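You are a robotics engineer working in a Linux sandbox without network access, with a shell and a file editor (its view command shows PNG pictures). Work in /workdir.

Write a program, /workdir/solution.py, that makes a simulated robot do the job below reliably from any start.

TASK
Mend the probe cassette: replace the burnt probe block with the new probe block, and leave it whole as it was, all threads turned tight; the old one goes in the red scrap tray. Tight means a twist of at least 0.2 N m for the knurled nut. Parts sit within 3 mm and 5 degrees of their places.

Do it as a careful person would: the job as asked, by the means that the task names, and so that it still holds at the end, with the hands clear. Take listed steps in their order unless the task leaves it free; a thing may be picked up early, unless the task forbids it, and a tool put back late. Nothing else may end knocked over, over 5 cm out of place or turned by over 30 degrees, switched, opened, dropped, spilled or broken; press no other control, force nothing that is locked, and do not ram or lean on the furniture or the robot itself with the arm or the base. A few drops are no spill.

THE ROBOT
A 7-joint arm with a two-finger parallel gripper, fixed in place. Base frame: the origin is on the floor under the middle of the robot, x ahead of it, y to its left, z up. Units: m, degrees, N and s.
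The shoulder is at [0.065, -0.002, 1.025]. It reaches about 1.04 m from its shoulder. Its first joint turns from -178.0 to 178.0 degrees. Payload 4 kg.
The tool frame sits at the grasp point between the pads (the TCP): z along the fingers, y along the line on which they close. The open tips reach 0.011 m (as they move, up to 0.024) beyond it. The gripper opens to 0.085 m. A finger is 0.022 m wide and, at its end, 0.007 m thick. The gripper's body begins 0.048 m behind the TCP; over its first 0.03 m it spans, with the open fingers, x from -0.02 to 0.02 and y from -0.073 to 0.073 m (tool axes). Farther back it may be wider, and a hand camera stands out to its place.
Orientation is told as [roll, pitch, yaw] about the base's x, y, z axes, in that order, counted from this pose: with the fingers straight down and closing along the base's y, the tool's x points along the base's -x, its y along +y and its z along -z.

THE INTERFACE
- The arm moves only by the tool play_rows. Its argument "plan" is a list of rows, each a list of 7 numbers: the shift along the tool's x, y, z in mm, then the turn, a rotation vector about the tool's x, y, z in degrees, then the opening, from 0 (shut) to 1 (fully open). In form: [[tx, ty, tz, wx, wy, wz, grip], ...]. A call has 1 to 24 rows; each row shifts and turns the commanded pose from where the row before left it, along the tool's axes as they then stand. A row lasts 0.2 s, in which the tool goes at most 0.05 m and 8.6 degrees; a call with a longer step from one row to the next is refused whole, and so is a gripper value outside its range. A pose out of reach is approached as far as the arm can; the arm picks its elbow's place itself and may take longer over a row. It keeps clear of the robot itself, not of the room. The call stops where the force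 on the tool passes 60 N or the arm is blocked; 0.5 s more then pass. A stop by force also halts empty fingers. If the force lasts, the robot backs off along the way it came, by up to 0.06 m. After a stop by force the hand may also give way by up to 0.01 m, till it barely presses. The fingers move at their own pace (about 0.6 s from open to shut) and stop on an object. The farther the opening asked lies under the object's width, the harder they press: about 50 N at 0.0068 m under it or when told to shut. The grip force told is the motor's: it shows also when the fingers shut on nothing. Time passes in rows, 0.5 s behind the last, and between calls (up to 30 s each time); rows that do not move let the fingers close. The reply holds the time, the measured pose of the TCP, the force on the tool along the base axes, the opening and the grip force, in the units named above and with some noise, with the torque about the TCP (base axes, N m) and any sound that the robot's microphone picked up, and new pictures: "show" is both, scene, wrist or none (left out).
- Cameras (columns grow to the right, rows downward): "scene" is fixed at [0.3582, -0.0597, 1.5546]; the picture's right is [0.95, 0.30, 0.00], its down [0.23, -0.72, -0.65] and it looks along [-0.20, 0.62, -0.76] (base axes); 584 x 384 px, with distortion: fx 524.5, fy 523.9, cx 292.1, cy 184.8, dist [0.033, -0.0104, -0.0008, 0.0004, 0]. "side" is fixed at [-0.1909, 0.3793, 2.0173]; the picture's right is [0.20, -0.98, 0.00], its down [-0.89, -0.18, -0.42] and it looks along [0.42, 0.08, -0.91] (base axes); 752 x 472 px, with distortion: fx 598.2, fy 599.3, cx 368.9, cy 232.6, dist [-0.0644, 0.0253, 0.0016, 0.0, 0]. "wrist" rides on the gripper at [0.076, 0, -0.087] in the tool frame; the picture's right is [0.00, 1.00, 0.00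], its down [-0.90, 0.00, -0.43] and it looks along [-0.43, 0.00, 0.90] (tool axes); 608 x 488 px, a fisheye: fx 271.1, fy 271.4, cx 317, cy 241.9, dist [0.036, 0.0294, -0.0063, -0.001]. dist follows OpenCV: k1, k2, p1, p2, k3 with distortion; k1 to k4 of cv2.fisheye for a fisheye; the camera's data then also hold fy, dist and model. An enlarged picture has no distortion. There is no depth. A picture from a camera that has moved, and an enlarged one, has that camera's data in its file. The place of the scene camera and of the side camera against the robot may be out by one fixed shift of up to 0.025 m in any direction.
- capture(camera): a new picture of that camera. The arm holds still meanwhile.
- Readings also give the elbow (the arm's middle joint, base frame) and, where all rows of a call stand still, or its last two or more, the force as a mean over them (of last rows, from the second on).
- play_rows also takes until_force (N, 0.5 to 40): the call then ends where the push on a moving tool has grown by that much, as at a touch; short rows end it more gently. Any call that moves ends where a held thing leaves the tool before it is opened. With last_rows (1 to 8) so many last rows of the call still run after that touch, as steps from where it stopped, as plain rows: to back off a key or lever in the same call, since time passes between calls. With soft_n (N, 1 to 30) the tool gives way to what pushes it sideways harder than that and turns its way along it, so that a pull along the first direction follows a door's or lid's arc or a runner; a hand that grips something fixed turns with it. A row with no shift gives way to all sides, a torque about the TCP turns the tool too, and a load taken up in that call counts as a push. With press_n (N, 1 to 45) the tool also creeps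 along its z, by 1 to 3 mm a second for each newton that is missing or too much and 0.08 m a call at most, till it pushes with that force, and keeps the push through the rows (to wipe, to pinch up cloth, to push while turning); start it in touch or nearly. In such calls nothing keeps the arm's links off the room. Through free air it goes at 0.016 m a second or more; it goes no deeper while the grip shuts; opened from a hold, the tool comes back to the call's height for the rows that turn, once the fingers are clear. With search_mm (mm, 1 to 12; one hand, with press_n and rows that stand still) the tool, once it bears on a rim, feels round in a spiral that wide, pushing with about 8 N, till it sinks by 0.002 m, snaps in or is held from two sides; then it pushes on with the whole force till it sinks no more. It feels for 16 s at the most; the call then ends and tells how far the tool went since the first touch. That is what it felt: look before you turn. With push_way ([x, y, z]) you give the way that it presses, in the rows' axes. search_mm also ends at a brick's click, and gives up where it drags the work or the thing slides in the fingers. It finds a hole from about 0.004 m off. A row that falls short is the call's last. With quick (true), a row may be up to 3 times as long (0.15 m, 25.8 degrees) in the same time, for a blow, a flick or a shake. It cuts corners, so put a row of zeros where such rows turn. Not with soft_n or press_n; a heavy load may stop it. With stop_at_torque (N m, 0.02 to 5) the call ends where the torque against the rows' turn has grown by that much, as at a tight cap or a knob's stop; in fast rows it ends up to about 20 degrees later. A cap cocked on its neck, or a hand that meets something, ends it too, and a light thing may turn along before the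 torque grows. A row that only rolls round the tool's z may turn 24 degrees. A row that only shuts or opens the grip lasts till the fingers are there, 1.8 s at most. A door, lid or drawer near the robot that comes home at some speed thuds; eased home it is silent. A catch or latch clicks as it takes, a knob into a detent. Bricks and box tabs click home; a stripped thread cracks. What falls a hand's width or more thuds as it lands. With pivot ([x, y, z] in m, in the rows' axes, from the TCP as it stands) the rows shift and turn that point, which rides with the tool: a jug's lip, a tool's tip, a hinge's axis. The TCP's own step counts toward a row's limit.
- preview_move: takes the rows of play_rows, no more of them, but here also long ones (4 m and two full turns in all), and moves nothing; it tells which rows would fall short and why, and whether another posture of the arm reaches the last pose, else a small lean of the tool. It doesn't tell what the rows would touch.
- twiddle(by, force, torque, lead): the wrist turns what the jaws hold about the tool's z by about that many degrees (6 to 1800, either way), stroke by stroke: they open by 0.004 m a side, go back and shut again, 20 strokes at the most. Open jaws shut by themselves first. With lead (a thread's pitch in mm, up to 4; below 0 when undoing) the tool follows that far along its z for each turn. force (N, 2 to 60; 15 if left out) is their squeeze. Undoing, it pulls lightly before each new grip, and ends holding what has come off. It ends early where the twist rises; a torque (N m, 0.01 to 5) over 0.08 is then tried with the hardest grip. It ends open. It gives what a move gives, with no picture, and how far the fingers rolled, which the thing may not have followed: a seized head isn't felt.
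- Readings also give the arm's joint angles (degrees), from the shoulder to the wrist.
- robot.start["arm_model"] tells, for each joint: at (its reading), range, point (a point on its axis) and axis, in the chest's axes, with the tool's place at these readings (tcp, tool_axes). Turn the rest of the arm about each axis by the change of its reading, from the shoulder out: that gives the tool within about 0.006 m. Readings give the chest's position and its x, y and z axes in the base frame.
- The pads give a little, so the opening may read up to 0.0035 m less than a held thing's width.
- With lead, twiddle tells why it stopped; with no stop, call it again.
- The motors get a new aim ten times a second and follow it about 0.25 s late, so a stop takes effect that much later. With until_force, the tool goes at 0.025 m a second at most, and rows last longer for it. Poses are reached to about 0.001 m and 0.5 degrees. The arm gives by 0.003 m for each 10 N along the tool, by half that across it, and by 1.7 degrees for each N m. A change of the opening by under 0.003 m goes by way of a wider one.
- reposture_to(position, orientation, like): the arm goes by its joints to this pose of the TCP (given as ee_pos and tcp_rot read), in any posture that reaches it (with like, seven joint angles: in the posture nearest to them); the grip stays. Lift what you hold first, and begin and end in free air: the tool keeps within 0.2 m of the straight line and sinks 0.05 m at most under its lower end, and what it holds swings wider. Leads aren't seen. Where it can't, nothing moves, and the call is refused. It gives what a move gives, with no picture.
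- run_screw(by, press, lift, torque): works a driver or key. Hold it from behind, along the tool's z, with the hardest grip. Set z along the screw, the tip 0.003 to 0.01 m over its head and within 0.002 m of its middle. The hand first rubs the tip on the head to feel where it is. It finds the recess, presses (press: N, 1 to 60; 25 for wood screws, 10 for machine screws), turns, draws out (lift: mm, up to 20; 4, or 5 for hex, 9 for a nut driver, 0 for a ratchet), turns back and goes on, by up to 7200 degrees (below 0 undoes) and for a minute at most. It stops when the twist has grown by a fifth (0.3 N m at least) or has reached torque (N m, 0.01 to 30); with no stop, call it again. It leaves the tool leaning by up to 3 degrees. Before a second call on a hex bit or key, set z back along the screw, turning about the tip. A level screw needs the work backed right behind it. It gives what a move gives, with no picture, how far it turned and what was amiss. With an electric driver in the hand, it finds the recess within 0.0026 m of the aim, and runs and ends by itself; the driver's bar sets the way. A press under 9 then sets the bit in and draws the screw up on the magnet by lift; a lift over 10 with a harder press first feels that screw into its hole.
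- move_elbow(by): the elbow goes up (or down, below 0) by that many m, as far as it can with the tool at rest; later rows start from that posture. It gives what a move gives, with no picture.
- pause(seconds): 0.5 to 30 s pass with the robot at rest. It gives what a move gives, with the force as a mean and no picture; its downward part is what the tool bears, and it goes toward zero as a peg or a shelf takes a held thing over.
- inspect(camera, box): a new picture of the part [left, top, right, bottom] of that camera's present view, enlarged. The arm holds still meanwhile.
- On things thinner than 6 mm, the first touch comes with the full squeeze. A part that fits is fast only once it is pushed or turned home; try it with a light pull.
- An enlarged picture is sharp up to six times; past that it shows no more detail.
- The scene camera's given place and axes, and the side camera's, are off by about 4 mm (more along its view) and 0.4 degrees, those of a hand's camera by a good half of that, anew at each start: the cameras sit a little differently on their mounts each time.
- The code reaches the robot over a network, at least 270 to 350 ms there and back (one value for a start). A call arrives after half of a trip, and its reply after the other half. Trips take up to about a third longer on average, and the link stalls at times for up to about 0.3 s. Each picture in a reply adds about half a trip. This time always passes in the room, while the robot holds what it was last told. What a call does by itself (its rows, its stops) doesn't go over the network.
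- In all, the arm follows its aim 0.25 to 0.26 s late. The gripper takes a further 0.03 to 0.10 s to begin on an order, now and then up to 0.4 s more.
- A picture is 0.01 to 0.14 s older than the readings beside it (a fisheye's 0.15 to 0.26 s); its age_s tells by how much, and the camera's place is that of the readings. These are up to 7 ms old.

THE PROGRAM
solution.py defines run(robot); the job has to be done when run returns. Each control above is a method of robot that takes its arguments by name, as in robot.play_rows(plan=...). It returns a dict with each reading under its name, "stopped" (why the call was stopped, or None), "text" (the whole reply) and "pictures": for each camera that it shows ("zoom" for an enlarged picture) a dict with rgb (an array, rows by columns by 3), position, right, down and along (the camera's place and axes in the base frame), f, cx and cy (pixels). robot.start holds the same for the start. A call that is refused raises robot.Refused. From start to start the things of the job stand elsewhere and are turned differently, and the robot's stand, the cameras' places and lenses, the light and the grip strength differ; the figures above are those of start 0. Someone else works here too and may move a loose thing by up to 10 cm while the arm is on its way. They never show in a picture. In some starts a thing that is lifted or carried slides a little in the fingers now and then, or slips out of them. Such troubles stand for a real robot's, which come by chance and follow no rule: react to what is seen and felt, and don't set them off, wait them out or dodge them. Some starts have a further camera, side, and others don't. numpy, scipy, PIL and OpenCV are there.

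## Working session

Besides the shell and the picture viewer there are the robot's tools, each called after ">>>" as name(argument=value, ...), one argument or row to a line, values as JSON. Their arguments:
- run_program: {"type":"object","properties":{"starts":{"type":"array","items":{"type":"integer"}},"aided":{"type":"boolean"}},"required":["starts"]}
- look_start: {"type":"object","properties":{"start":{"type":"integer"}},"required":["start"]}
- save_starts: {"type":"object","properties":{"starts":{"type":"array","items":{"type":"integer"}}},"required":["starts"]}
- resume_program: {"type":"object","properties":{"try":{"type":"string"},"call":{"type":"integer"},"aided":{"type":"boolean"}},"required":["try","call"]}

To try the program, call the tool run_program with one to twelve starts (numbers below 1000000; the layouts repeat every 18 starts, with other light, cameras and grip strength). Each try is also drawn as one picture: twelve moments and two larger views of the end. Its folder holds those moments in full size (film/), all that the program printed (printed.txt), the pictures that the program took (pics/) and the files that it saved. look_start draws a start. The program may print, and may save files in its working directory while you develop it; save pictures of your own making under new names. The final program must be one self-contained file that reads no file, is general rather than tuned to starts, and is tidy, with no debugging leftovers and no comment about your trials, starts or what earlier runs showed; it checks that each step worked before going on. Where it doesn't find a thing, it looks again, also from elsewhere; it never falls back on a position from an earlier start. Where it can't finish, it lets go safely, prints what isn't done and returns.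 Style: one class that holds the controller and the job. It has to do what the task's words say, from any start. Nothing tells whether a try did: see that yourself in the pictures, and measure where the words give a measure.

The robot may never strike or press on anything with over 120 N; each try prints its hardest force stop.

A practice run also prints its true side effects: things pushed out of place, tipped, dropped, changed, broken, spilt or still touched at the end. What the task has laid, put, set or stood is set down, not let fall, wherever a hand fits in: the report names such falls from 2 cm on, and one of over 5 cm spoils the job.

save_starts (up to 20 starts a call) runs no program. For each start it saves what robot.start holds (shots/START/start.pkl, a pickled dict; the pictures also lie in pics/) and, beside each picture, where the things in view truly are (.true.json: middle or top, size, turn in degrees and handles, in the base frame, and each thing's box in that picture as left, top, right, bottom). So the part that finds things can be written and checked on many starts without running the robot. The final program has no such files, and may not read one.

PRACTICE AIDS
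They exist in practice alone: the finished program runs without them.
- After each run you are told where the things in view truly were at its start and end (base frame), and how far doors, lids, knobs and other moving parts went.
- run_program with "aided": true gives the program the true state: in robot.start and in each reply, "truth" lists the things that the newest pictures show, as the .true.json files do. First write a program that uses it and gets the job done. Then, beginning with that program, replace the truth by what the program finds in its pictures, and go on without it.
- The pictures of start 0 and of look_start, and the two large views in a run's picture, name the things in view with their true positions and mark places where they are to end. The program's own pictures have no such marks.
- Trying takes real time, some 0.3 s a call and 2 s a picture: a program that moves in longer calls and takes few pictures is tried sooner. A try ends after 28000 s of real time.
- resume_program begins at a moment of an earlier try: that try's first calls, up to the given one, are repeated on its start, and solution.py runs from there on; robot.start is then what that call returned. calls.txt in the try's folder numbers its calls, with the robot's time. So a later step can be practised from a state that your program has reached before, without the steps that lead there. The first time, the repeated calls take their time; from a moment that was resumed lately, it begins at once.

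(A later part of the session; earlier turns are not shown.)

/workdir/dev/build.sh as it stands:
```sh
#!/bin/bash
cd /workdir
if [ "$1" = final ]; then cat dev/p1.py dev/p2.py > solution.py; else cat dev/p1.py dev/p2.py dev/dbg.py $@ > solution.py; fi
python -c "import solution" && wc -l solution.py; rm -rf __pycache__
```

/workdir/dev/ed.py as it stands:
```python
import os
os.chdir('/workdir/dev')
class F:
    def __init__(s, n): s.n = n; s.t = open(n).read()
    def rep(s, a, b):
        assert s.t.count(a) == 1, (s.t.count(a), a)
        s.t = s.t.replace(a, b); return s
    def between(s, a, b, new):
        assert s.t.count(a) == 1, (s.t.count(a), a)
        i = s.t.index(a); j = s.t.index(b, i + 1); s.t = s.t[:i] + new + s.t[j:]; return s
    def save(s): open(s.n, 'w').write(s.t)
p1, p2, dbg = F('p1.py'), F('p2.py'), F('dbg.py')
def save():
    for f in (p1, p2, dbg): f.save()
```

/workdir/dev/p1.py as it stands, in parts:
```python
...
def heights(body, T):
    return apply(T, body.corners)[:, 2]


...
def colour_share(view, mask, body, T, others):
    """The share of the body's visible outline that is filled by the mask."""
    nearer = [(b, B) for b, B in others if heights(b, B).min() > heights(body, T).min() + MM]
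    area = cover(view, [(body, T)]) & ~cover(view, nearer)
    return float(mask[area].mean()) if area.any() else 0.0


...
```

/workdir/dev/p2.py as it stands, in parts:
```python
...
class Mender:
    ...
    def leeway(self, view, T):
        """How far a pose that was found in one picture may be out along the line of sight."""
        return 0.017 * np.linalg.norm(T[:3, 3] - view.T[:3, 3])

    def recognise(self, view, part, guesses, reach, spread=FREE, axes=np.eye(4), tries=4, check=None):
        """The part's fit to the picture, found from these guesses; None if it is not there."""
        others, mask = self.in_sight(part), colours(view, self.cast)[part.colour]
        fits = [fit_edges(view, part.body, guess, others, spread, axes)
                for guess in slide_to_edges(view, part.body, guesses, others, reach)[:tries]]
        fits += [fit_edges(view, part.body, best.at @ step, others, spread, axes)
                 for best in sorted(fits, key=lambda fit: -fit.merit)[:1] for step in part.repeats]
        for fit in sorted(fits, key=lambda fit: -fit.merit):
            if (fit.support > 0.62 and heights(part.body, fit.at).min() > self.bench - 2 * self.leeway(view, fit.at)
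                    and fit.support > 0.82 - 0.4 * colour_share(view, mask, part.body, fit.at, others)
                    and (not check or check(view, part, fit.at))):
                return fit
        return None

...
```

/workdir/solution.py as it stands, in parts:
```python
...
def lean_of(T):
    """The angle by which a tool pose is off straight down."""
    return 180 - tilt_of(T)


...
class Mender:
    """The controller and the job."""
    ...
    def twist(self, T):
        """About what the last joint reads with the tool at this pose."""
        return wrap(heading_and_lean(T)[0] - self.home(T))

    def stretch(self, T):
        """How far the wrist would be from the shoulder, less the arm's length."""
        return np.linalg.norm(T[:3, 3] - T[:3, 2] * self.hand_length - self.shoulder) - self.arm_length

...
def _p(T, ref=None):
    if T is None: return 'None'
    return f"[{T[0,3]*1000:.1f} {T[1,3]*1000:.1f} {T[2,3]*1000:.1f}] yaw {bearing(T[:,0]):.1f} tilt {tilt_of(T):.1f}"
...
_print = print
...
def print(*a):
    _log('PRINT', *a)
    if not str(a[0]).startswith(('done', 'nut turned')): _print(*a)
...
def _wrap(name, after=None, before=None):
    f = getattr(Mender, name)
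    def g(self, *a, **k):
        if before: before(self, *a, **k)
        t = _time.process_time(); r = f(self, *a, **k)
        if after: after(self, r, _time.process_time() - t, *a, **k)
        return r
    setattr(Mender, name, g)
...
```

```bash
cd /workdir/dev; python - <<'E'
from ed import *
p2.rep('''        for fit in sorted(fits, key=lambda fit: -fit.merit):
            if (fit.support > 0.62 and heights(part.body, fit.at).min() > self.bench - 2 * self.leeway(view, fit.at)
                    and fit.support > 0.82 - 0.4 * colour_share(view, mask, part.body, fit.at, others)
                    and (not check or check(view, part, fit.at))):
''','''        for fit in sorted(fits, key=lambda fit: -fit.merit):
            if (fit.support > 0.62 and heights(part.body, fit.at).min() > self.bench - 2 * self.leeway(view, fit.at)
                    and colour_share(view, mask, part.body, fit.at, others) > max(0.3, 2.5 * (0.82 - fit.support))
                    and (not check or check(view, part, fit.at))):
''')
save()
E
cd ..; dev/build.sh final; awk 'length>120' solution.py; python -m pyflakes solution.py 2>&1 | head; python - <<'E'
import ast,re
src=open('/workdir/solution.py').read(); t=ast.parse(src)
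names=[n.name for n in ast.walk(t) if isinstance(n,(ast.FunctionDef,ast.ClassDef))]
names+=[x.id for n in t.body if isinstance(n,ast.Assign) for tg in n.targets for x in ast.walk(tg) if isinstance(x,ast.Name)]
names+=[a.asname or a.name for n in t.body if isinstance(n,(ast.Import,ast.ImportFrom)) for a in n.names]
print('used once:',[n for n in names if len(re.findall(r'\b'+n+r'\b',src))<2])
print('file/truth use:',re.findall(r'open\(|truth|pickle|imwrite|\bos\.',src))
E
cp dev/p1.py dev/p1_v20.py; cp dev/p2.py dev/p2_v20.py; md5sum solution.py
```

```text
1569 solution.py
python3.13: No module named pyflakes
used once: ['run', '__init__']
file/truth use: []
509c2526d8c0da257a1d9738961eefcd  solution.py
```

>>> run_program(
  starts=[120,121,122,123,124,125,126,127,128,129,130,131],
)

```text
start 120: the program ran to its end; ended at 1135 s after 547 calls; force stops 0; side effects: none; picture: runs/039_start120/film.png
truly, at the start (base frame, m): probe block middle [0.419, 0.554, 0.775], turned -45.0 degrees; probe block middle [0.47, 0.503, 0.775], turned -45.0 degrees; new probe block middle [0.26, 0.614, 0.761], turned -36.0 degrees; retainer plate middle [0.444, 0.529, 0.782], turned -45.0 degrees; guide plate middle [0.444, 0.529, 0.793], turned -45.0 degrees; knurled nut middle [0.392, 0.581, 0.799], turned -45.0 degrees; knurled nut middle [0.496, 0.477, 0.799], turned -45.0 degrees; burnt probe block middle [0.444, 0.529, 0.775], turned -45.0 degrees; red scrap tray top [0.656, 0.444, 0.744], turned -45.0 degrees
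truly, at the end (base frame, m): probe block middle [0.419, 0.555, 0.775], turned -45.0 degrees; probe block middle [0.47, 0.504, 0.775], turned -45.0 degrees; new probe block middle [0.444, 0.529, 0.775], turned -45.0 degrees; retainer plate middle [0.444, 0.529, 0.782], turned -45.0 degrees; guide plate middle [0.444, 0.528, 0.793], turned -45.0 degrees; knurled nut middle [0.392, 0.581, 0.799], turned 146.0 degrees; knurled nut middle [0.496, 0.477, 0.799], turned 27.0 degrees; burnt probe block middle [0.655, 0.443, 0.765], turned 75.0 degrees; red scrap tray top [0.656, 0.444, 0.744], turned -45.0 degrees; scrap tray middle [0.656, 0.444, 0.752], turned -45.0 degrees; leaflet middle [0.634, 0.719, 0.873], turned -47.0 degrees; power relay middle [0.886, 0.2, 0.757], turned -55.0 degrees; power relay middle [0.936, 0.25, 0.757], turned -50.0 degrees; relay kit tray middle [0.971, 0.221, 0.746], turned -45.0 degrees; relay guard middle [1.022, 0.272, 0.76], turned -43.0 degrees
done: find the cassette, the new block and the tray
done: take the first nut off
done: take the second nut off
done: take the guide plate off
done: take the retainer plate off
done: tell the burnt block
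done: put the burnt block in the tray
done: seat the new block
done: put the retainer plate back
done: put the guide plate back
nut turned to 0.41 N m
done: tighten the first nut
nut turned to 0.42 N m
done: tighten the second nut
done: check the whole

start 121: the program ran to its end; ended at 20 s after 9 calls; force stops 0; side effects: none; picture: runs/039_start121/film.png
truly, at the start (base frame, m): probe block middle [0.488, 0.246, 0.775], turned -90.0 degrees; probe block middle [0.488, 0.174, 0.775], turned -90.0 degrees; new probe block middle [0.41, 0.466, 0.761], turned 13.0 degrees; retainer plate middle [0.488, 0.21, 0.782], turned -90.0 degrees; guide plate middle [0.488, 0.21, 0.793], turned -90.0 degrees; knurled nut middle [0.488, 0.284, 0.799], turned -90.0 degrees; knurled nut middle [0.488, 0.136, 0.799], turned -90.0 degrees; burnt probe block middle [0.488, 0.21, 0.775], turned -90.0 degrees; red scrap tray top [0.578, 0.0, 0.744], turned -90.0 degrees; scrap tray middle [0.578, 0.0, 0.752], turned -90.0 degrees
truly, at the end (base frame, m): probe block middle [0.488, 0.246, 0.775], turned -90.0 degrees; probe block middle [0.488, 0.174, 0.775], turned -90.0 degrees; new probe block middle [0.41, 0.466, 0.761], turned 13.0 degrees; retainer plate middle [0.488, 0.21, 0.782], turned -90.0 degrees; guide plate middle [0.488, 0.21, 0.793], turned -90.0 degrees; knurled nut middle [0.488, 0.284, 0.799], turned -90.0 degrees; knurled nut middle [0.488, 0.136, 0.799], turned -90.0 degrees; burnt probe block middle [0.488, 0.21, 0.775], turned -90.0 degrees; red scrap tray top [0.578, 0.0, 0.744], turned -90.0 degrees; scrap tray middle [0.578, 0.0, 0.752], turned -90.0 degrees; leaflet middle [0.822, 0.21, 0.873], turned -98.0 degrees
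Stopped: the arm does not get to its goal. Not done: find the cassette, the new block and the tray; take the first nut off; take the second nut off; take the guide plate off; take the retainer plate off; tell the burnt block; put the burnt block in the tray; seat the new block; put the retainer plate back; put the guide plate back; tighten the first nut; tighten the second nut; check the whole.

start 122: the program ran to its end; ended at 1040 s after 504 calls; force stops 0; side effects: none; picture: runs/039_start122/film.png
truly, at the start (base frame, m): probe block middle [0.277, 0.625, 0.775], turned -45.0 degrees; probe block middle [0.328, 0.574, 0.775], turned -45.0 degrees; new probe block middle [0.401, 0.453, 0.761], turned 131.0 degrees; retainer plate middle [0.303, 0.6, 0.782], turned -45.0 degrees; guide plate middle [0.303, 0.6, 0.793], turned -45.0 degrees; knurled nut middle [0.25, 0.652, 0.799], turned -45.0 degrees; knurled nut middle [0.355, 0.547, 0.799], turned -45.0 degrees; burnt probe block middle [0.303, 0.6, 0.775], turned -45.0 degrees; red scrap tray top [0.515, 0.515, 0.744], turned -45.0 degrees; scrap tray middle [0.515, 0.515, 0.752], turned -45.0 degrees
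truly, at the end (base frame, m): probe block middle [0.277, 0.625, 0.775], turned -45.0 degrees; probe block middle [0.328, 0.574, 0.775], turned -45.0 degrees; new probe block middle [0.302, 0.599, 0.775], turned 135.0 degrees; retainer plate middle [0.302, 0.599, 0.782], turned -45.0 degrees; guide plate middle [0.303, 0.599, 0.793], turned -45.0 degrees; knurled nut middle [0.25, 0.652, 0.799], turned 176.0 degrees; knurled nut middle [0.355, 0.547, 0.799], turned 178.0 degrees; burnt probe block middle [0.515, 0.516, 0.765], turned -135.0 degrees; red scrap tray top [0.515, 0.515, 0.744], turned -45.0 degrees; scrap tray middle [0.515, 0.515, 0.752], turned -45.0 degrees; leaflet middle [0.538, 0.831, 0.873], turned -49.0 degrees; power relay middle [0.745, 0.271, 0.757], turned -55.0 degrees; power relay middle [0.794, 0.32, 0.757], turned -50.0 degrees; relay kit tray middle [0.829, 0.292, 0.746], turned -45.0 degrees; relay guard middle [0.88, 0.343, 0.76], turned -43.0 degrees
done: find the cassette, the new block and the tray
done: take the first nut off
done: take the second nut off
done: take the guide plate off
done: take the retainer plate off
done: tell the burnt block
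done: put the burnt block in the tray
done: seat the new block
done: put the retainer plate back
done: put the guide plate back
nut turned to 0.38 N m
done: tighten the first nut
nut turned to 0.39 N m
done: tighten the second nut
done: check the whole

start 123: the program ran to its end; ended at 1100 s after 550 calls; force stops 0; side effects: none; picture: runs/039_start123/film.png
truly, at the start (base frame, m): probe block middle [0.313, 0.59, 0.775], turned -45.0 degrees; probe block middle [0.363, 0.539, 0.775], turned -45.0 degrees; new probe block middle [0.234, 0.559, 0.761], turned 180.0 degrees; retainer plate middle [0.338, 0.564, 0.782], turned -45.0 degrees; guide plate middle [0.338, 0.564, 0.793], turned -45.0 degrees; knurled nut middle [0.286, 0.617, 0.799], turned -45.0 degrees; knurled nut middle [0.39, 0.512, 0.799], turned -45.0 degrees; burnt probe block middle [0.338, 0.564, 0.775], turned -45.0 degrees; red scrap tray top [0.55, 0.479, 0.744], turned -45.0 degrees
truly, at the end (base frame, m): probe block middle [0.313, 0.59, 0.775], turned -45.0 degrees; probe block middle [0.364, 0.539, 0.775], turned -45.0 degrees; new probe block middle [0.338, 0.564, 0.775], turned -45.0 degrees; retainer plate middle [0.338, 0.564, 0.782], turned -45.0 degrees; guide plate middle [0.338, 0.565, 0.793], turned -45.0 degrees; knurled nut middle [0.286, 0.617, 0.799], turned 147.0 degrees; knurled nut middle [0.39, 0.512, 0.799], turned 23.0 degrees; burnt probe block middle [0.552, 0.48, 0.765], turned -134.0 degrees; red scrap tray top [0.55, 0.479, 0.744], turned -45.0 degrees; scrap tray middle [0.55, 0.479, 0.752], turned -45.0 degrees; leaflet middle [0.573, 0.812, 0.873], turned -41.0 degrees; power relay middle [0.78, 0.235, 0.757],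 turned -55.0 degrees; power relay middle [0.829, 0.285, 0.757], turned -50.0 degrees; relay kit tray middle [0.865, 0.257, 0.746], turned -45.0 degrees; relay guard middle [0.916, 0.308, 0.76], turned -43.0 degrees
done: find the cassette, the new block and the tray
done: take the first nut off
done: take the second nut off
done: take the guide plate off
done: take the retainer plate off
done: tell the burnt block
done: put the burnt block in the tray
done: seat the new block
the retainer plate slipped out of the fingers
done: put the retainer plate back
done: put the guide plate back
nut turned to 0.42 N m
done: tighten the first nut
nut turned to 0.40 N m
done: tighten the second nut
done: check the whole

start 124: the program ran to its end; ended at 1048 s after 513 calls; force stops 0; side effects: none; picture: runs/039_start124/film.png
truly, at the start (base frame, m): probe block middle [0.313, 0.59, 0.775], turned -45.0 degrees; probe block middle [0.363, 0.539, 0.775], turned -45.0 degrees; new probe block middle [0.211, 0.762, 0.761], turned -50.0 degrees; retainer plate middle [0.338, 0.564, 0.782], turned -45.0 degrees; guide plate middle [0.338, 0.564, 0.793], turned -45.0 degrees; knurled nut middle [0.286, 0.617, 0.799], turned -45.0 degrees; knurled nut middle [0.39, 0.512, 0.799], turned -45.0 degrees; burnt probe block middle [0.338, 0.564, 0.775], turned -45.0 degrees; red scrap tray top [0.55, 0.479, 0.744], turned -45.0 degrees; scrap tray middle [0.55, 0.479, 0.752], turned -45.0 degrees
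truly, at the end (base frame, m): probe block middle [0.312, 0.59, 0.775], turned -45.0 degrees; probe block middle [0.363, 0.539, 0.775], turned -45.0 degrees; new probe block middle [0.338, 0.564, 0.775], turned -45.0 degrees; retainer plate middle [0.338, 0.565, 0.782], turned -45.0 degrees; guide plate middle [0.337, 0.565, 0.793], turned -45.0 degrees; knurled nut middle [0.286, 0.617, 0.799], turned 55.0 degrees; knurled nut middle [0.39, 0.512, 0.799], turned 147.0 degrees; burnt probe block middle [0.551, 0.48, 0.765], turned -135.0 degrees; red scrap tray top [0.55, 0.479, 0.744], turned -45.0 degrees; scrap tray middle [0.55, 0.479, 0.752], turned -45.0 degrees; leaflet middle [0.536, 0.774, 0.873], turned -46.0 degrees; power relay middle [0.78, 0.235, 0.757], turned -55.0 degrees; power relay middle [0.829, 0.285, 0.757], turned -50.0 degrees; relay kit tray middle [0.865, 0.257, 0.746], turned -45.0 degrees; relay guard middle [0.916, 0.308, 0.76], turned -43.0 degrees
done: find the cassette, the new block and the tray
done: take the first nut off
done: take the second nut off
done: take the guide plate off
done: take the retainer plate off
done: tell the burnt block
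done: put the burnt block in the tray
done: seat the new block
done: put the retainer plate back
done: put the guide plate back
nut turned to 0.37 N m
done: tighten the first nut
nut turned to 0.36 N m
done: tighten the second nut
done: check the whole

start 125: the program ran to its end; ended at 1109 s after 522 calls; force stops 0; side effects: none; picture: runs/039_start125/film.png
truly, at the start (base frame, m): probe block middle [0.277, 0.625, 0.775], turned -45.0 degrees; probe block middle [0.328, 0.574, 0.775], turned -45.0 degrees; new probe block middle [0.073, 0.544, 0.761], turned 106.0 degrees; retainer plate middle [0.303, 0.6, 0.782], turned -45.0 degrees; guide plate middle [0.303, 0.6, 0.793], turned -45.0 degrees; knurled nut middle [0.25, 0.652, 0.799], turned -45.0 degrees; knurled nut middle [0.355, 0.547, 0.799], turned -45.0 degrees; burnt probe block middle [0.303, 0.6, 0.775], turned -45.0 degrees; red scrap tray top [0.515, 0.515, 0.744], turned -45.0 degrees; power relay middle [0.745, 0.271, 0.757], turned -55.0 degrees
truly, at the end (base frame, m): probe block middle [0.277, 0.625, 0.775], turned -45.0 degrees; probe block middle [0.328, 0.574, 0.775], turned -45.0 degrees; new probe block middle [0.303, 0.6, 0.775], turned 135.0 degrees; retainer plate middle [0.303, 0.6, 0.782], turned -45.0 degrees; guide plate middle [0.303, 0.6, 0.793], turned -45.0 degrees; knurled nut middle [0.25, 0.652, 0.799], turned 54.0 degrees; knurled nut middle [0.355, 0.547, 0.799], turned 57.0 degrees; burnt probe block middle [0.515, 0.515, 0.765], turned -135.0 degrees; red scrap tray top [0.515, 0.515, 0.744], turned -45.0 degrees; scrap tray middle [0.515, 0.515, 0.752], turned -45.0 degrees; leaflet middle [0.513, 0.812, 0.873], turned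 -52.0 degrees; power relay middle [0.745, 0.271, 0.757], turned -55.0 degrees; power relay middle [0.794, 0.32, 0.757], turned -50.0 degrees; relay kit tray middle [0.829, 0.292, 0.746], turned -45.0 degrees; relay guard middle [0.88, 0.343, 0.76], turned -43.0 degrees
done: find the cassette, the new block and the tray
done: take the first nut off
done: take the second nut off
done: take the guide plate off
done: take the retainer plate off
done: tell the burnt block
done: put the burnt block in the tray
done: seat the new block
done: put the retainer plate back
done: put the guide plate back
nut turned to 0.39 N m
done: tighten the first nut
nut turned to 0.43 N m
done: tighten the second nut
done: check the whole

start 126: the program ran to its end; ended at 1142 s after 550 calls; force stops 0; side effects: none; picture: runs/039_start126/film.png
truly, at the start (base frame, m): probe block middle [0.206, 0.554, 0.775], turned -45.0 degrees; probe block middle [0.257, 0.503, 0.775], turned -45.0 degrees; new probe block middle [0.105, 0.618, 0.761], turned 115.0 degrees; retainer plate middle [0.232, 0.529, 0.782], turned -45.0 degrees; guide plate middle [0.232, 0.529, 0.793], turned -45.0 degrees; knurled nut middle [0.18, 0.581, 0.799], turned -45.0 degrees; knurled nut middle [0.284, 0.477, 0.799], turned -45.0 degrees; burnt probe block middle [0.232, 0.529, 0.775], turned -45.0 degrees; red scrap tray top [0.444, 0.444, 0.744], turned -45.0 degrees; scrap tray middle [0.444, 0.444, 0.752], turned -45.0 degrees
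truly, at the end (base frame, m): probe block middle [0.206, 0.554, 0.775], turned -45.0 degrees; probe block middle [0.257, 0.504, 0.775], turned -45.0 degrees; new probe block middle [0.232, 0.529, 0.775], turned 135.0 degrees; retainer plate middle [0.232, 0.528, 0.782], turned -45.0 degrees; guide plate middle [0.233, 0.529, 0.793], turned -45.0 degrees; knurled nut middle [0.18, 0.581, 0.799], turned 26.0 degrees; knurled nut middle [0.284, 0.477, 0.799], turned 59.0 degrees; burnt probe block middle [0.446, 0.446, 0.765], turned -135.0 degrees; red scrap tray top [0.444, 0.444, 0.744], turned -45.0 degrees; scrap tray middle [0.444, 0.444, 0.752], turned -45.0 degrees; leaflet middle [0.467, 0.757, 0.873], turned -30.0 degrees; power relay middle [0.674, 0.2, 0.757], turned -55.0 degrees; power relay middle [0.723, 0.25, 0.757], turned -50.0 degrees; relay kit tray middle [0.759, 0.221, 0.746], turned -45.0 degrees; relay guard middle [0.81, 0.272, 0.76], turned -43.0 degrees
done: find the cassette, the new block and the tray
done: take the first nut off
done: take the second nut off
done: take the guide plate off
done: take the retainer plate off
done: tell the burnt block
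done: put the burnt block in the tray
done: seat the new block
done: put the retainer plate back
done: put the guide plate back
nut turned to 0.39 N m
done: tighten the first nut
nut turned to 0.37 N m
done: tighten the second nut
done: check the whole

start 127: the program ran to its end; ended at 1195 s after 588 calls; force stops 0; side effects: none; picture: runs/039_start127/film.png
truly, at the start (base frame, m): probe block middle [0.206, 0.554, 0.775], turned -45.0 degrees; probe block middle [0.257, 0.503, 0.775], turned -45.0 degrees; new probe block middle [0.251, 0.651, 0.761], turned -9.0 degrees; retainer plate middle [0.232, 0.529, 0.782], turned -45.0 degrees; guide plate middle [0.232, 0.529, 0.793], turned -45.0 degrees; knurled nut middle [0.18, 0.581, 0.799], turned -45.0 degrees; knurled nut middle [0.284, 0.477, 0.799], turned -45.0 degrees; burnt probe block middle [0.232, 0.529, 0.775], turned -45.0 degrees; red scrap tray top [0.444, 0.444, 0.744], turned -45.0 degrees
truly, at the end (base frame, m): probe block middle [0.206, 0.555, 0.775], turned -45.0 degrees; probe block middle [0.257, 0.504, 0.775], turned -45.0 degrees; new probe block middle [0.231, 0.529, 0.775], turned 135.0 degrees; retainer plate middle [0.231, 0.53, 0.782], turned -45.0 degrees; guide plate middle [0.231, 0.529, 0.793], turned -45.0 degrees; knurled nut middle [0.18, 0.581, 0.799], turned 21.0 degrees; knurled nut middle [0.284, 0.477, 0.799], turned 173.0 degrees; burnt probe block middle [0.443, 0.445, 0.765], turned -45.0 degrees; red scrap tray top [0.444, 0.444, 0.744], turned -45.0 degrees; scrap tray middle [0.444, 0.444, 0.752], turned -45.0 degrees; leaflet middle [0.444, 0.735, 0.873], turned -51.0 degrees; power relay middle [0.674, 0.2, 0.757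], turned -55.0 degrees; power relay middle [0.723, 0.25, 0.757], turned -50.0 degrees; relay kit tray middle [0.759, 0.221, 0.746], turned -45.0 degrees; relay guard middle [0.81, 0.272, 0.76], turned -43.0 degrees
done: find the cassette, the new block and the tray
done: take the first nut off
done: take the second nut off
done: take the guide plate off
done: take the retainer plate off
done: tell the burnt block
the burnt probe block slipped out of the fingers
done: put the burnt block in the tray
the new probe block slipped out of the fingers
done: seat the new block
done: put the retainer plate back
done: put the guide plate back
nut turned to 0.43 N m
done: tighten the first nut
nut turned to 0.38 N m
done: tighten the second nut
done: check the whole

start 128: the program ran to its end; ended at 1018 s after 478 calls; force stops 0; side effects: none; picture: runs/039_start128/film.png
truly, at the start (base frame, m): probe block middle [0.277, 0.625, 0.775], turned -45.0 degrees; probe block middle [0.328, 0.574, 0.775], turned -45.0 degrees; new probe block middle [0.129, 0.638, 0.761], turned -113.0 degrees; retainer plate middle [0.303, 0.6, 0.782], turned -45.0 degrees; guide plate middle [0.303, 0.6, 0.793], turned -45.0 degrees; knurled nut middle [0.25, 0.652, 0.799], turned -45.0 degrees; knurled nut middle [0.355, 0.547, 0.799], turned -45.0 degrees; burnt probe block middle [0.303, 0.6, 0.775], turned -45.0 degrees; red scrap tray top [0.515, 0.515, 0.744], turned -45.0 degrees
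truly, at the end (base frame, m): probe block middle [0.277, 0.625, 0.775], turned -45.0 degrees; probe block middle [0.328, 0.574, 0.775], turned -45.0 degrees; new probe block middle [0.302, 0.6, 0.775], turned -45.0 degrees; retainer plate middle [0.302, 0.6, 0.782], turned -45.0 degrees; guide plate middle [0.302, 0.6, 0.793], turned -45.0 degrees; knurled nut middle [0.25, 0.652, 0.799], turned 175.0 degrees; knurled nut middle [0.355, 0.547, 0.799], turned 58.0 degrees; burnt probe block middle [0.516, 0.517, 0.765], turned -135.0 degrees; red scrap tray top [0.515, 0.515, 0.744], turned -45.0 degrees; scrap tray middle [0.515, 0.515, 0.752], turned -45.0 degrees; leaflet middle [0.501, 0.789, 0.873], turned -45.0 degrees; power relay middle [0.745, 0.271, 0.757], turned -55.0 degrees; power relay middle [0.794, 0.32, 0.757], turned -50.0 degrees; relay kit tray middle [0.829, 0.292, 0.746], turned -45.0 degrees; relay guard middle [0.88, 0.343, 0.76], turned -43.0 degrees
done: find the cassette, the new block and the tray
done: take the first nut off
done: take the second nut off
done: take the guide plate off
done: take the retainer plate off
done: tell the burnt block
done: put the burnt block in the tray
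done: seat the new block
done: put the retainer plate back
done: put the guide plate back
nut turned to 0.42 N m
done: tighten the first nut
nut turned to 0.37 N m
done: tighten the second nut
done: check the whole

start 129: the program ran to its end; ended at 1181 s after 569 calls; force stops 0; side effects: none; picture: runs/039_start129/film.png
truly, at the start (base frame, m): probe block middle [0.348, 0.554, 0.775], turned -45.0 degrees; probe block middle [0.399, 0.503, 0.775], turned -45.0 degrees; new probe block middle [0.355, 0.773, 0.761], turned 143.0 degrees; retainer plate middle [0.373, 0.529, 0.782], turned -45.0 degrees; guide plate middle [0.373, 0.529, 0.793], turned -45.0 degrees; knurled nut middle [0.321, 0.581, 0.799], turned -45.0 degrees; knurled nut middle [0.426, 0.477, 0.799], turned -45.0 degrees; burnt probe block middle [0.373, 0.529, 0.775], turned -45.0 degrees; red scrap tray top [0.585, 0.444, 0.744], turned -45.0 degrees
truly, at the end (base frame, m): probe block middle [0.348, 0.554, 0.775], turned -45.0 degrees; probe block middle [0.399, 0.503, 0.775], turned -45.0 degrees; new probe block middle [0.373, 0.529, 0.775], turned -45.0 degrees; retainer plate middle [0.374, 0.528, 0.782], turned -45.0 degrees; guide plate middle [0.373, 0.529, 0.793], turned -45.0 degrees; knurled nut middle [0.321, 0.581, 0.799], turned 58.0 degrees; knurled nut middle [0.426, 0.477, 0.799], turned 139.0 degrees; burnt probe block middle [0.587, 0.444, 0.765], turned -135.0 degrees; red scrap tray top [0.585, 0.444, 0.744], turned -45.0 degrees; scrap tray middle [0.585, 0.444, 0.752], turned -45.0 degrees; leaflet middle [0.598, 0.761, 0.873], turned -39.0 degrees; power relay middle [0.815, 0.2, 0.757], turned -55.0 degrees; power relay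 middle [0.865, 0.25, 0.757], turned -50.0 degrees; relay kit tray middle [0.9, 0.221, 0.746], turned -45.0 degrees; relay guard middle [0.951, 0.272, 0.76], turned -43.0 degrees
done: find the cassette, the new block and the tray
done: take the first nut off
done: take the second nut off
done: take the guide plate off
done: take the retainer plate off
done: tell the burnt block
done: put the burnt block in the tray
done: seat the new block
done: put the retainer plate back
done: put the guide plate back
nut turned to 0.37 N m
done: tighten the first nut
nut turned to 0.37 N m
done: tighten the second nut
done: check the whole

start 130: the program ran to its end; ended at 1057 s after 503 calls; force stops 0; side effects: none; picture: runs/039_start130/film.png
truly, at the start (base frame, m): probe block middle [0.313, 0.519, 0.775], turned -45.0 degrees; probe block middle [0.363, 0.468, 0.775], turned -45.0 degrees; new probe block middle [0.435, 0.642, 0.761], turned 75.0 degrees; retainer plate middle [0.338, 0.494, 0.782], turned -45.0 degrees; guide plate middle [0.338, 0.494, 0.793], turned -45.0 degrees; knurled nut middle [0.286, 0.546, 0.799], turned -45.0 degrees; knurled nut middle [0.39, 0.441, 0.799], turned -45.0 degrees; burnt probe block middle [0.338, 0.494, 0.775], turned -45.0 degrees; red scrap tray top [0.55, 0.409, 0.744], turned -45.0 degrees; scrap tray middle [0.55, 0.409, 0.752], turned -45.0 degrees
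truly, at the end (base frame, m): probe block middle [0.312, 0.519, 0.775], turned -45.0 degrees; probe block middle [0.363, 0.468, 0.775], turned -45.0 degrees; new probe block middle [0.338, 0.493, 0.775], turned 135.0 degrees; retainer plate middle [0.337, 0.494, 0.782], turned -45.0 degrees; guide plate middle [0.338, 0.494, 0.793], turned -45.0 degrees; knurled nut middle [0.286, 0.546, 0.799], turned 52.0 degrees; knurled nut middle [0.39, 0.441, 0.799], turned 23.0 degrees; burnt probe block middle [0.551, 0.41, 0.765], turned -135.0 degrees; red scrap tray top [0.55, 0.409, 0.744], turned -45.0 degrees; scrap tray middle [0.55, 0.409, 0.752], turned -45.0 degrees; leaflet middle [0.581, 0.745, 0.873], turned -48.0 degrees; power relay middle [0.78, 0.165, 0.757], turned -55.0 degrees; power relay middle [0.829, 0.214, 0.757], turned -50.0 degrees; relay kit tray middle [0.865, 0.186, 0.746], turned -45.0 degrees; relay guard middle [0.916, 0.237, 0.76], turned -43.0 degrees
done: find the cassette, the new block and the tray
done: take the first nut off
done: take the second nut off
done: take the guide plate off
done: take the retainer plate off
done: tell the burnt block
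done: put the burnt block in the tray
done: seat the new block
done: put the retainer plate back
done: put the guide plate back
nut turned to 0.38 N m
done: tighten the first nut
nut turned to 0.40 N m
done: tighten the second nut
done: check the whole

start 131: the program ran to its end; ended at 1015 s after 509 calls; force stops 0; side effects: none; picture: runs/039_start131/film.png
truly, at the start (base frame, m): probe block middle [0.206, 0.554, 0.775], turned -45.0 degrees; probe block middle [0.257, 0.503, 0.775], turned -45.0 degrees; new probe block middle [0.243, 0.72, 0.761], turned -170.0 degrees; retainer plate middle [0.232, 0.529, 0.782], turned -45.0 degrees; guide plate middle [0.232, 0.529, 0.793], turned -45.0 degrees; knurled nut middle [0.18, 0.581, 0.799], turned -45.0 degrees; knurled nut middle [0.284, 0.477, 0.799], turned -45.0 degrees; burnt probe block middle [0.232, 0.529, 0.775], turned -45.0 degrees; red scrap tray top [0.444, 0.444, 0.744], turned -45.0 degrees; power relay middle [0.674, 0.2, 0.757], turned -55.0 degrees; scrap tray middle [0.444, 0.444, 0.752], turned -45.0 degrees; power relay middle [0.723, 0.25, 0.757], turned -50.0 degrees; relay kit tray middle [0.759, 0.221, 0.746], turned -45.0 degrees; relay guard middle [0.81, 0.272, 0.76], turned -43.0 degrees
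truly, at the end (base frame, m): probe block middle [0.207, 0.555, 0.775], turned -45.0 degrees; probe block middle [0.258, 0.504, 0.775], turned -45.0 degrees; new probe block middle [0.232, 0.529, 0.775], turned -45.0 degrees; retainer plate middle [0.232, 0.529, 0.782], turned -44.0 degrees; guide plate middle [0.232, 0.53, 0.793], turned -45.0 degrees; knurled nut middle [0.18, 0.581, 0.799], turned 143.0 degrees; knurled nut middle [0.284, 0.477, 0.799], turned 175.0 degrees; burnt probe block middle [0.444, 0.446, 0.765], turned -135.0 degrees; red scrap tray top [0.444, 0.444, 0.744], turned -45.0 degrees; scrap tray middle [0.444, 0.444, 0.752], turned -45.0 degrees; leaflet middle [0.438, 0.728, 0.873], turned -45.0 degrees; power relay middle [0.674, 0.2, 0.757], turned -55.0 degrees; power relay middle [0.723, 0.25, 0.757], turned -50.0 degrees; relay kit tray middle [0.759, 0.221, 0.746], turned -45.0 degrees; relay guard middle [0.81, 0.272, 0.76], turned -43.0 degrees
done: find the cassette, the new block and the tray
done: take the first nut off
done: take the second nut off
done: take the guide plate off
done: take the retainer plate off
done: tell the burnt block
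done: put the burnt block in the tray
done: seat the new block
done: put the retainer plate back
done: put the guide plate back
nut turned to 0.38 N m
done: tighten the first nut
nut turned to 0.46 N m
done: tighten the second nut
done: check the whole
```

```bash
cd /workdir; cat runs/039_start121/calls.txt; ls runs/039_start121/pics; dev/build.sh; cat >> solution.py <<'E'
_wrap('travel', lambda s, r, t, g: _print('travel', r, 'goal', _p(g), f'lean {lean_of(g):.0f} twist {s.twist(g):.0f} stretch {s.stretch(g):.3f}', 'got', s.reading['ee_pos'], s.reading['joint angles'], [l[:220] for l in s.reading['text'].split('\n') if 'reach' in l or 'stop' in l]))
_wrap('unwind', lambda s, r, t: _print('unwound', s.reading['joint angles']))
_wrap('find_cassette', lambda s, r, t: _print('found', _p(s.base.at), s.robot.start['joint angles']))
def _stop(self, part): raise RuntimeError('TEST OVER')
Mender.seek = _stop
E
```

```text
1 5.4 s play_rows
2 6.8 s play_rows
3 7.2 s capture
4 7.8 s inspect
5 10.8 s play_rows
6 12.1 s play_rows
7 16.1 s reposture_to
8 19.3 s play_rows
9 20.3 s play_rows
000_scene.json
000_scene.png
000_side.json
000_side.png
000_wrist.json
000_wrist.png
004_wrist.json
004_wrist.png
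005_zoom.json
005_zoom.png
1665 solution.py
```

View /workdir/runs/039_start121/film.png

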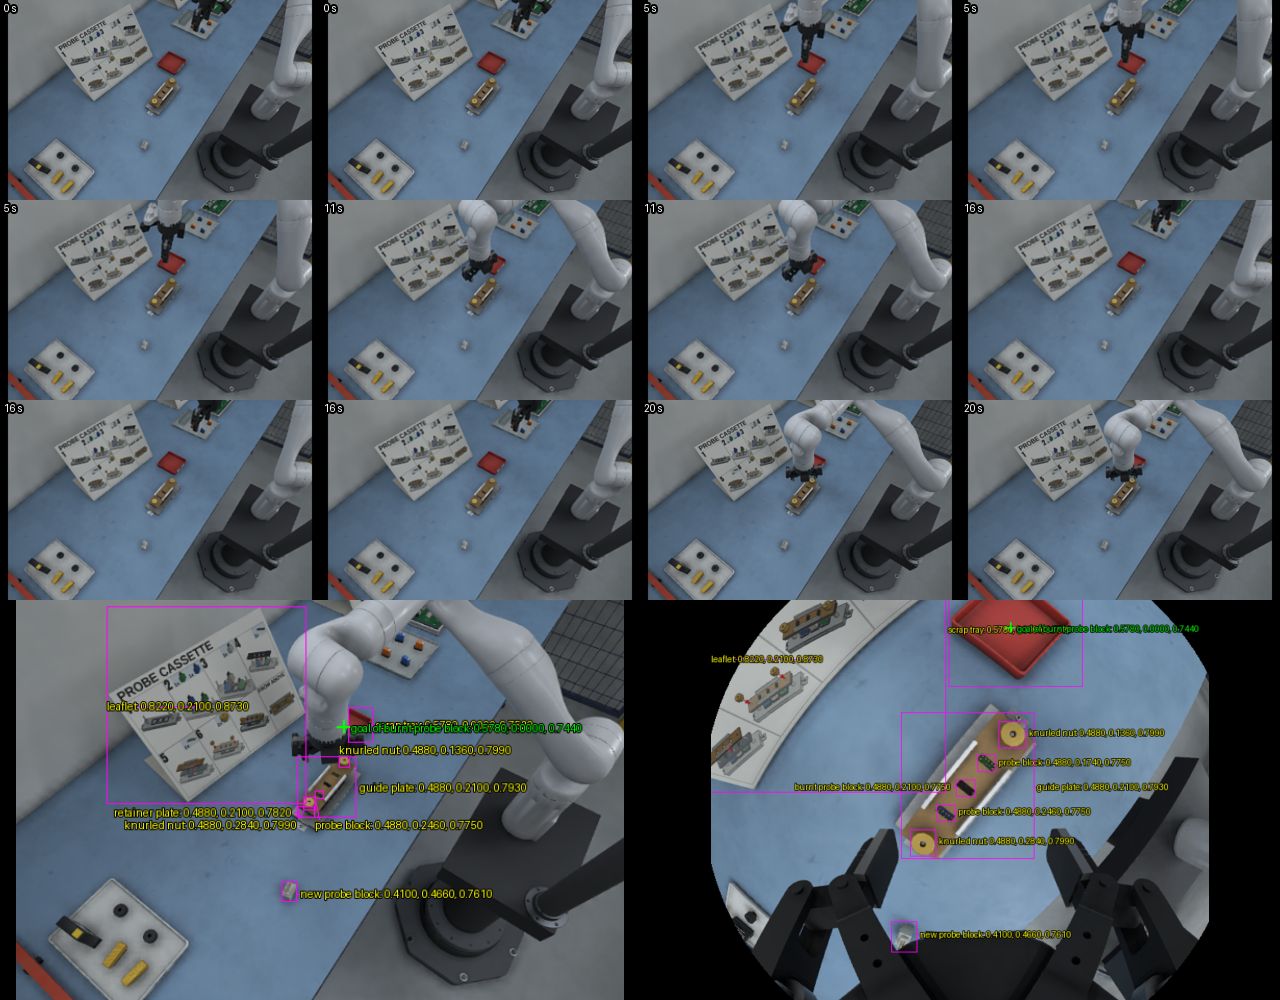

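>>> run_program(
  starts=[121],
  aided=true,
)

```text
start 121: the program ran to its end; ended at 20 s after 9 calls; force stops 0; side effects: none; picture: runs/040_start121/film.png
truly, at the start (base frame, m): probe block middle [0.488, 0.246, 0.775], turned -90.0 degrees; probe block middle [0.488, 0.174, 0.775], turned -90.0 degrees; new probe block middle [0.41, 0.466, 0.761], turned 13.0 degrees; retainer plate middle [0.488, 0.21, 0.782], turned -90.0 degrees; guide plate middle [0.488, 0.21, 0.793], turned -90.0 degrees; knurled nut middle [0.488, 0.284, 0.799], turned -90.0 degrees; knurled nut middle [0.488, 0.136, 0.799], turned -90.0 degrees; burnt probe block middle [0.488, 0.21, 0.775], turned -90.0 degrees; red scrap tray top [0.578, 0.0, 0.744], turned -90.0 degrees; scrap tray middle [0.578, 0.0, 0.752], turned -90.0 degrees
truly, at the end (base frame, m): probe block middle [0.488, 0.246, 0.775], turned -90.0 degrees; probe block middle [0.488, 0.174, 0.775], turned -90.0 degrees; new probe block middle [0.41, 0.466, 0.761], turned 13.0 degrees; retainer plate middle [0.488, 0.21, 0.782], turned -90.0 degrees; guide plate middle [0.488, 0.21, 0.793], turned -90.0 degrees; knurled nut middle [0.488, 0.284, 0.799], turned -90.0 degrees; knurled nut middle [0.488, 0.136, 0.799], turned -90.0 degrees; burnt probe block middle [0.488, 0.21, 0.775], turned -90.0 degrees; red scrap tray top [0.578, 0.0, 0.744], turned -90.0 degrees; scrap tray middle [0.578, 0.0, 0.752], turned -90.0 degrees; leaflet middle [0.822, 0.21, 0.873], turned -98.0 degrees
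travel True goal [483.1 200.0 1058.3] yaw 25.2 tilt 180.0 lean 0 twist 0 stretch -0.160 got [0.4829, 0.1993, 1.058] [169.3, -29.5, 123.9, 78.3, 24.2, 84.7, -18.9] []
found [489.8 211.8 740.9] yaw 89.9 tilt 0.0 [124.7, -44.7, 79.5, 91.2, 44.2, 96.4, 136.9]
travel False goal [483.2 293.4 887.3] yaw -63.9 tilt 160.0 lean 20 twist -99 stretch -0.178 got [0.4841, 0.245, 0.9727] [175.1, -56.7, 91.2, 84.4, 62.8, 99.8, -99.0] ['out of reach, approached as far as the arm can: row 8 (row 8: joint 1 at its end (1 is at the shoulder); short by 0.014 m and 6.0 degrees)']
unwound [123.3, -35.1, 91.4, 90.9, 35.0, 88.7, -35.7]
travel False goal [483.2 293.4 887.3] yaw -63.9 tilt 160.0 lean 20 twist -99 stretch -0.178 got [0.4797, 0.2221, 0.9269] [175.3, -59.8, 93.5, 92.1, 68.0, 99.2, -135.2] ['out of reach, approached as far as the arm can: row 9 (row 9: joint 1 at its end (1 is at the shoulder); short by 0.018 m and 3.0 degrees)']
Stopped: the arm does not get to its goal. Not done: find the cassette, the new block and the tray; take the first nut off; take the second nut off; take the guide plate off; take the retainer plate off; tell the burnt block; put the burnt block in the tray; seat the new block; put the retainer plate back; put the guide plate back; tighten the first nut; tighten the second nut; check the whole.
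```

>>> save_starts(
  starts=[300,301,302,303,304,305,306,307,308,309,310,311,312,313,314,315,316,317,318,319],
)

```text
shots/300: start.pkl, pics/000_scene.true.json, pics/000_wrist.true.json, pics/000_side.true.json
shots/301: start.pkl, pics/000_scene.true.json, pics/000_wrist.true.json, pics/000_side.true.json
shots/302: start.pkl, pics/000_scene.true.json, pics/000_wrist.true.json, pics/000_side.true.json
shots/303: start.pkl, pics/000_scene.true.json, pics/000_wrist.true.json, pics/000_side.true.json
shots/304: start.pkl, pics/000_scene.true.json, pics/000_wrist.true.json, pics/000_side.true.json
shots/305: start.pkl, pics/000_scene.true.json, pics/000_wrist.true.json, pics/000_side.true.json
shots/306: start.pkl, pics/000_scene.true.json, pics/000_wrist.true.json, pics/000_side.true.json
shots/307: start.pkl, pics/000_scene.true.json, pics/000_wrist.true.json, pics/000_side.true.json
shots/308: start.pkl, pics/000_scene.true.json, pics/000_wrist.true.json, pics/000_side.true.json
shots/309: start.pkl, pics/000_scene.true.json, pics/000_wrist.true.json, pics/000_side.true.json
shots/310: start.pkl, pics/000_scene.true.json, pics/000_wrist.true.json, pics/000_side.true.json
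shots/311: start.pkl, pics/000_scene.true.json, pics/000_wrist.true.json, pics/000_side.true.json
shots/312: start.pkl, pics/000_scene.true.json, pics/000_wrist.true.json, pics/000_side.true.json
shots/313: start.pkl, pics/000_scene.true.json, pics/000_wrist.true.json, pics/000_side.true.json
shots/314: start.pkl, pics/000_scene.true.json, pics/000_wrist.true.json, pics/000_side.true.json
shots/315: start.pkl, pics/000_scene.true.json, pics/000_wrist.true.json, pics/000_side.true.json
shots/316: start.pkl, pics/000_scene.true.json, pics/000_wrist.true.json, pics/000_side.true.json
shots/317: start.pkl, pics/000_scene.true.json, pics/000_wrist.true.json, pics/000_side.true.json
shots/318: start.pkl, pics/000_scene.true.json, pics/000_wrist.true.json, pics/000_side.true.json
shots/319: start.pkl, pics/000_scene.true.json, pics/000_wrist.true.json, pics/000_side.true.json
```

>>> save_starts(
  starts=[320,321,322,323,324,325,326,327,328,329,330,331,332,333,334,335,336,337,338,339],
)

```text
shots/320: start.pkl, pics/000_scene.true.json, pics/000_wrist.true.json, pics/000_side.true.json
shots/321: start.pkl, pics/000_scene.true.json, pics/000_wrist.true.json, pics/000_side.true.json
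shots/322: start.pkl, pics/000_scene.true.json, pics/000_wrist.true.json, pics/000_side.true.json
shots/323: start.pkl, pics/000_scene.true.json, pics/000_wrist.true.json, pics/000_side.true.json
shots/324: start.pkl, pics/000_scene.true.json, pics/000_wrist.true.json, pics/000_side.true.json
shots/325: start.pkl, pics/000_scene.true.json, pics/000_wrist.true.json, pics/000_side.true.json
shots/326: start.pkl, pics/000_scene.true.json, pics/000_wrist.true.json, pics/000_side.true.json
shots/327: start.pkl, pics/000_scene.true.json, pics/000_wrist.true.json, pics/000_side.true.json
shots/328: start.pkl, pics/000_scene.true.json, pics/000_wrist.true.json, pics/000_side.true.json
shots/329: start.pkl, pics/000_scene.true.json, pics/000_wrist.true.json, pics/000_side.true.json
shots/330: start.pkl, pics/000_scene.true.json, pics/000_wrist.true.json, pics/000_side.true.json
shots/331: start.pkl, pics/000_scene.true.json, pics/000_wrist.true.json, pics/000_side.true.json
shots/332: start.pkl, pics/000_scene.true.json, pics/000_wrist.true.json, pics/000_side.true.json
shots/333: start.pkl, pics/000_scene.true.json, pics/000_wrist.true.json, pics/000_side.true.json
shots/334: start.pkl, pics/000_scene.true.json, pics/000_wrist.true.json, pics/000_side.true.json
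shots/335: start.pkl, pics/000_scene.true.json, pics/000_wrist.true.json, pics/000_side.true.json
shots/336: start.pkl, pics/000_scene.true.json, pics/000_wrist.true.json, pics/000_side.true.json
shots/337: start.pkl, pics/000_scene.true.json, pics/000_wrist.true.json, pics/000_side.true.json
shots/338: start.pkl, pics/000_scene.true.json, pics/000_wrist.true.json, pics/000_side.true.json
shots/339: start.pkl, pics/000_scene.true.json, pics/000_wrist.true.json, pics/000_side.true.json
```

>>> save_starts(
  starts=[340,341,342,343,344,345,346,347,348,349,350,351,352,353,354,355,356,357,358,359],
)

```text
shots/340: start.pkl, pics/000_scene.true.json, pics/000_wrist.true.json, pics/000_side.true.json
shots/341: start.pkl, pics/000_scene.true.json, pics/000_wrist.true.json, pics/000_side.true.json
shots/342: start.pkl, pics/000_scene.true.json, pics/000_wrist.true.json, pics/000_side.true.json
shots/343: start.pkl, pics/000_scene.true.json, pics/000_wrist.true.json, pics/000_side.true.json
shots/344: start.pkl, pics/000_scene.true.json, pics/000_wrist.true.json, pics/000_side.true.json
shots/345: start.pkl, pics/000_scene.true.json, pics/000_wrist.true.json, pics/000_side.true.json
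shots/346: start.pkl, pics/000_scene.true.json, pics/000_wrist.true.json, pics/000_side.true.json
shots/347: start.pkl, pics/000_scene.true.json, pics/000_wrist.true.json, pics/000_side.true.json
shots/348: start.pkl, pics/000_scene.true.json, pics/000_wrist.true.json, pics/000_side.true.json
shots/349: start.pkl, pics/000_scene.true.json, pics/000_wrist.true.json, pics/000_side.true.json
shots/350: start.pkl, pics/000_scene.true.json, pics/000_wrist.true.json, pics/000_side.true.json
shots/351: start.pkl, pics/000_scene.true.json, pics/000_wrist.true.json, pics/000_side.true.json
shots/352: start.pkl, pics/000_scene.true.json, pics/000_wrist.true.json, pics/000_side.true.json
shots/353: start.pkl, pics/000_scene.true.json, pics/000_wrist.true.json, pics/000_side.true.json
shots/354: start.pkl, pics/000_scene.true.json, pics/000_wrist.true.json, pics/000_side.true.json
shots/355: start.pkl, pics/000_scene.true.json, pics/000_wrist.true.json, pics/000_side.true.json
shots/356: start.pkl, pics/000_scene.true.json, pics/000_wrist.true.json, pics/000_side.true.json
shots/357: start.pkl, pics/000_scene.true.json, pics/000_wrist.true.json, pics/000_side.true.json
shots/358: start.pkl, pics/000_scene.true.json, pics/000_wrist.true.json, pics/000_side.true.json
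shots/359: start.pkl, pics/000_scene.true.json, pics/000_wrist.true.json, pics/000_side.true.json
```

```bash
cd /workdir; ls; ls dev; cat dev/build.sh; cat dev/ed.py; wc -l dev/p1.py dev/p2.py
```

```text
dev
pics
runs
shots
solution.py
start0
base.py
build.sh
dbg.py
dims.py
e1.py
e2.py
e3.py
e4.py
e5.py
e6.py
e7.py
e8.py
e9.py
ed.py
geo.py
geo_old.py
m1.py
m2.py
m3.py
m4.py
m5.py
mont.py
off.py
p1.py
p1_v15.py
p1_v17.py
p1_v18.py
p1_v19.py
p1_v20.py
p2.py
p2_look.py
p2_v15.py
p2_v17.py
p2_v18.py
p2_v19.py
p2_v20.py
sol_019.py
sum.sh
t_grip.py
t_id.py
t_land.py
t_near.py
t_some.py
t_why.py
v2.py
viz.py
x_drop.py
x_half.py
x_nudge.py
x_slip.py
x_slip2.py
x_special.py
x_unwind.py
#!/bin/bash
cd /workdir
if [ "$1" = final ]; then cat dev/p1.py dev/p2.py > solution.py; else cat dev/p1.py dev/p2.py dev/dbg.py $@ > solution.py; fi
python -c "import solution" && wc -l solution.py; rm -rf __pycache__
import os
os.chdir('/workdir/dev')
class F:
    def __init__(s, n): s.n = n; s.t = open(n).read()
    def rep(s, a, b):
        assert s.t.count(a) == 1, (s.t.count(a), a)
        s.t = s.t.replace(a, b); return s
    def between(s, a, b, new):
        assert s.t.count(a) == 1, (s.t.count(a), a)
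        i = s.t.index(a); j = s.t.index(b, i + 1); s.t = s.t[:i] + new + s.t[j:]; return s
    def save(s): open(s.n, 'w').write(s.t)
p1, p2, dbg = F('p1.py'), F('p2.py'), F('dbg.py')
def save():
    for f in (p1, p2, dbg): f.save()
  512 dev/p1.py
 1057 dev/p2.py
 1569 total
```

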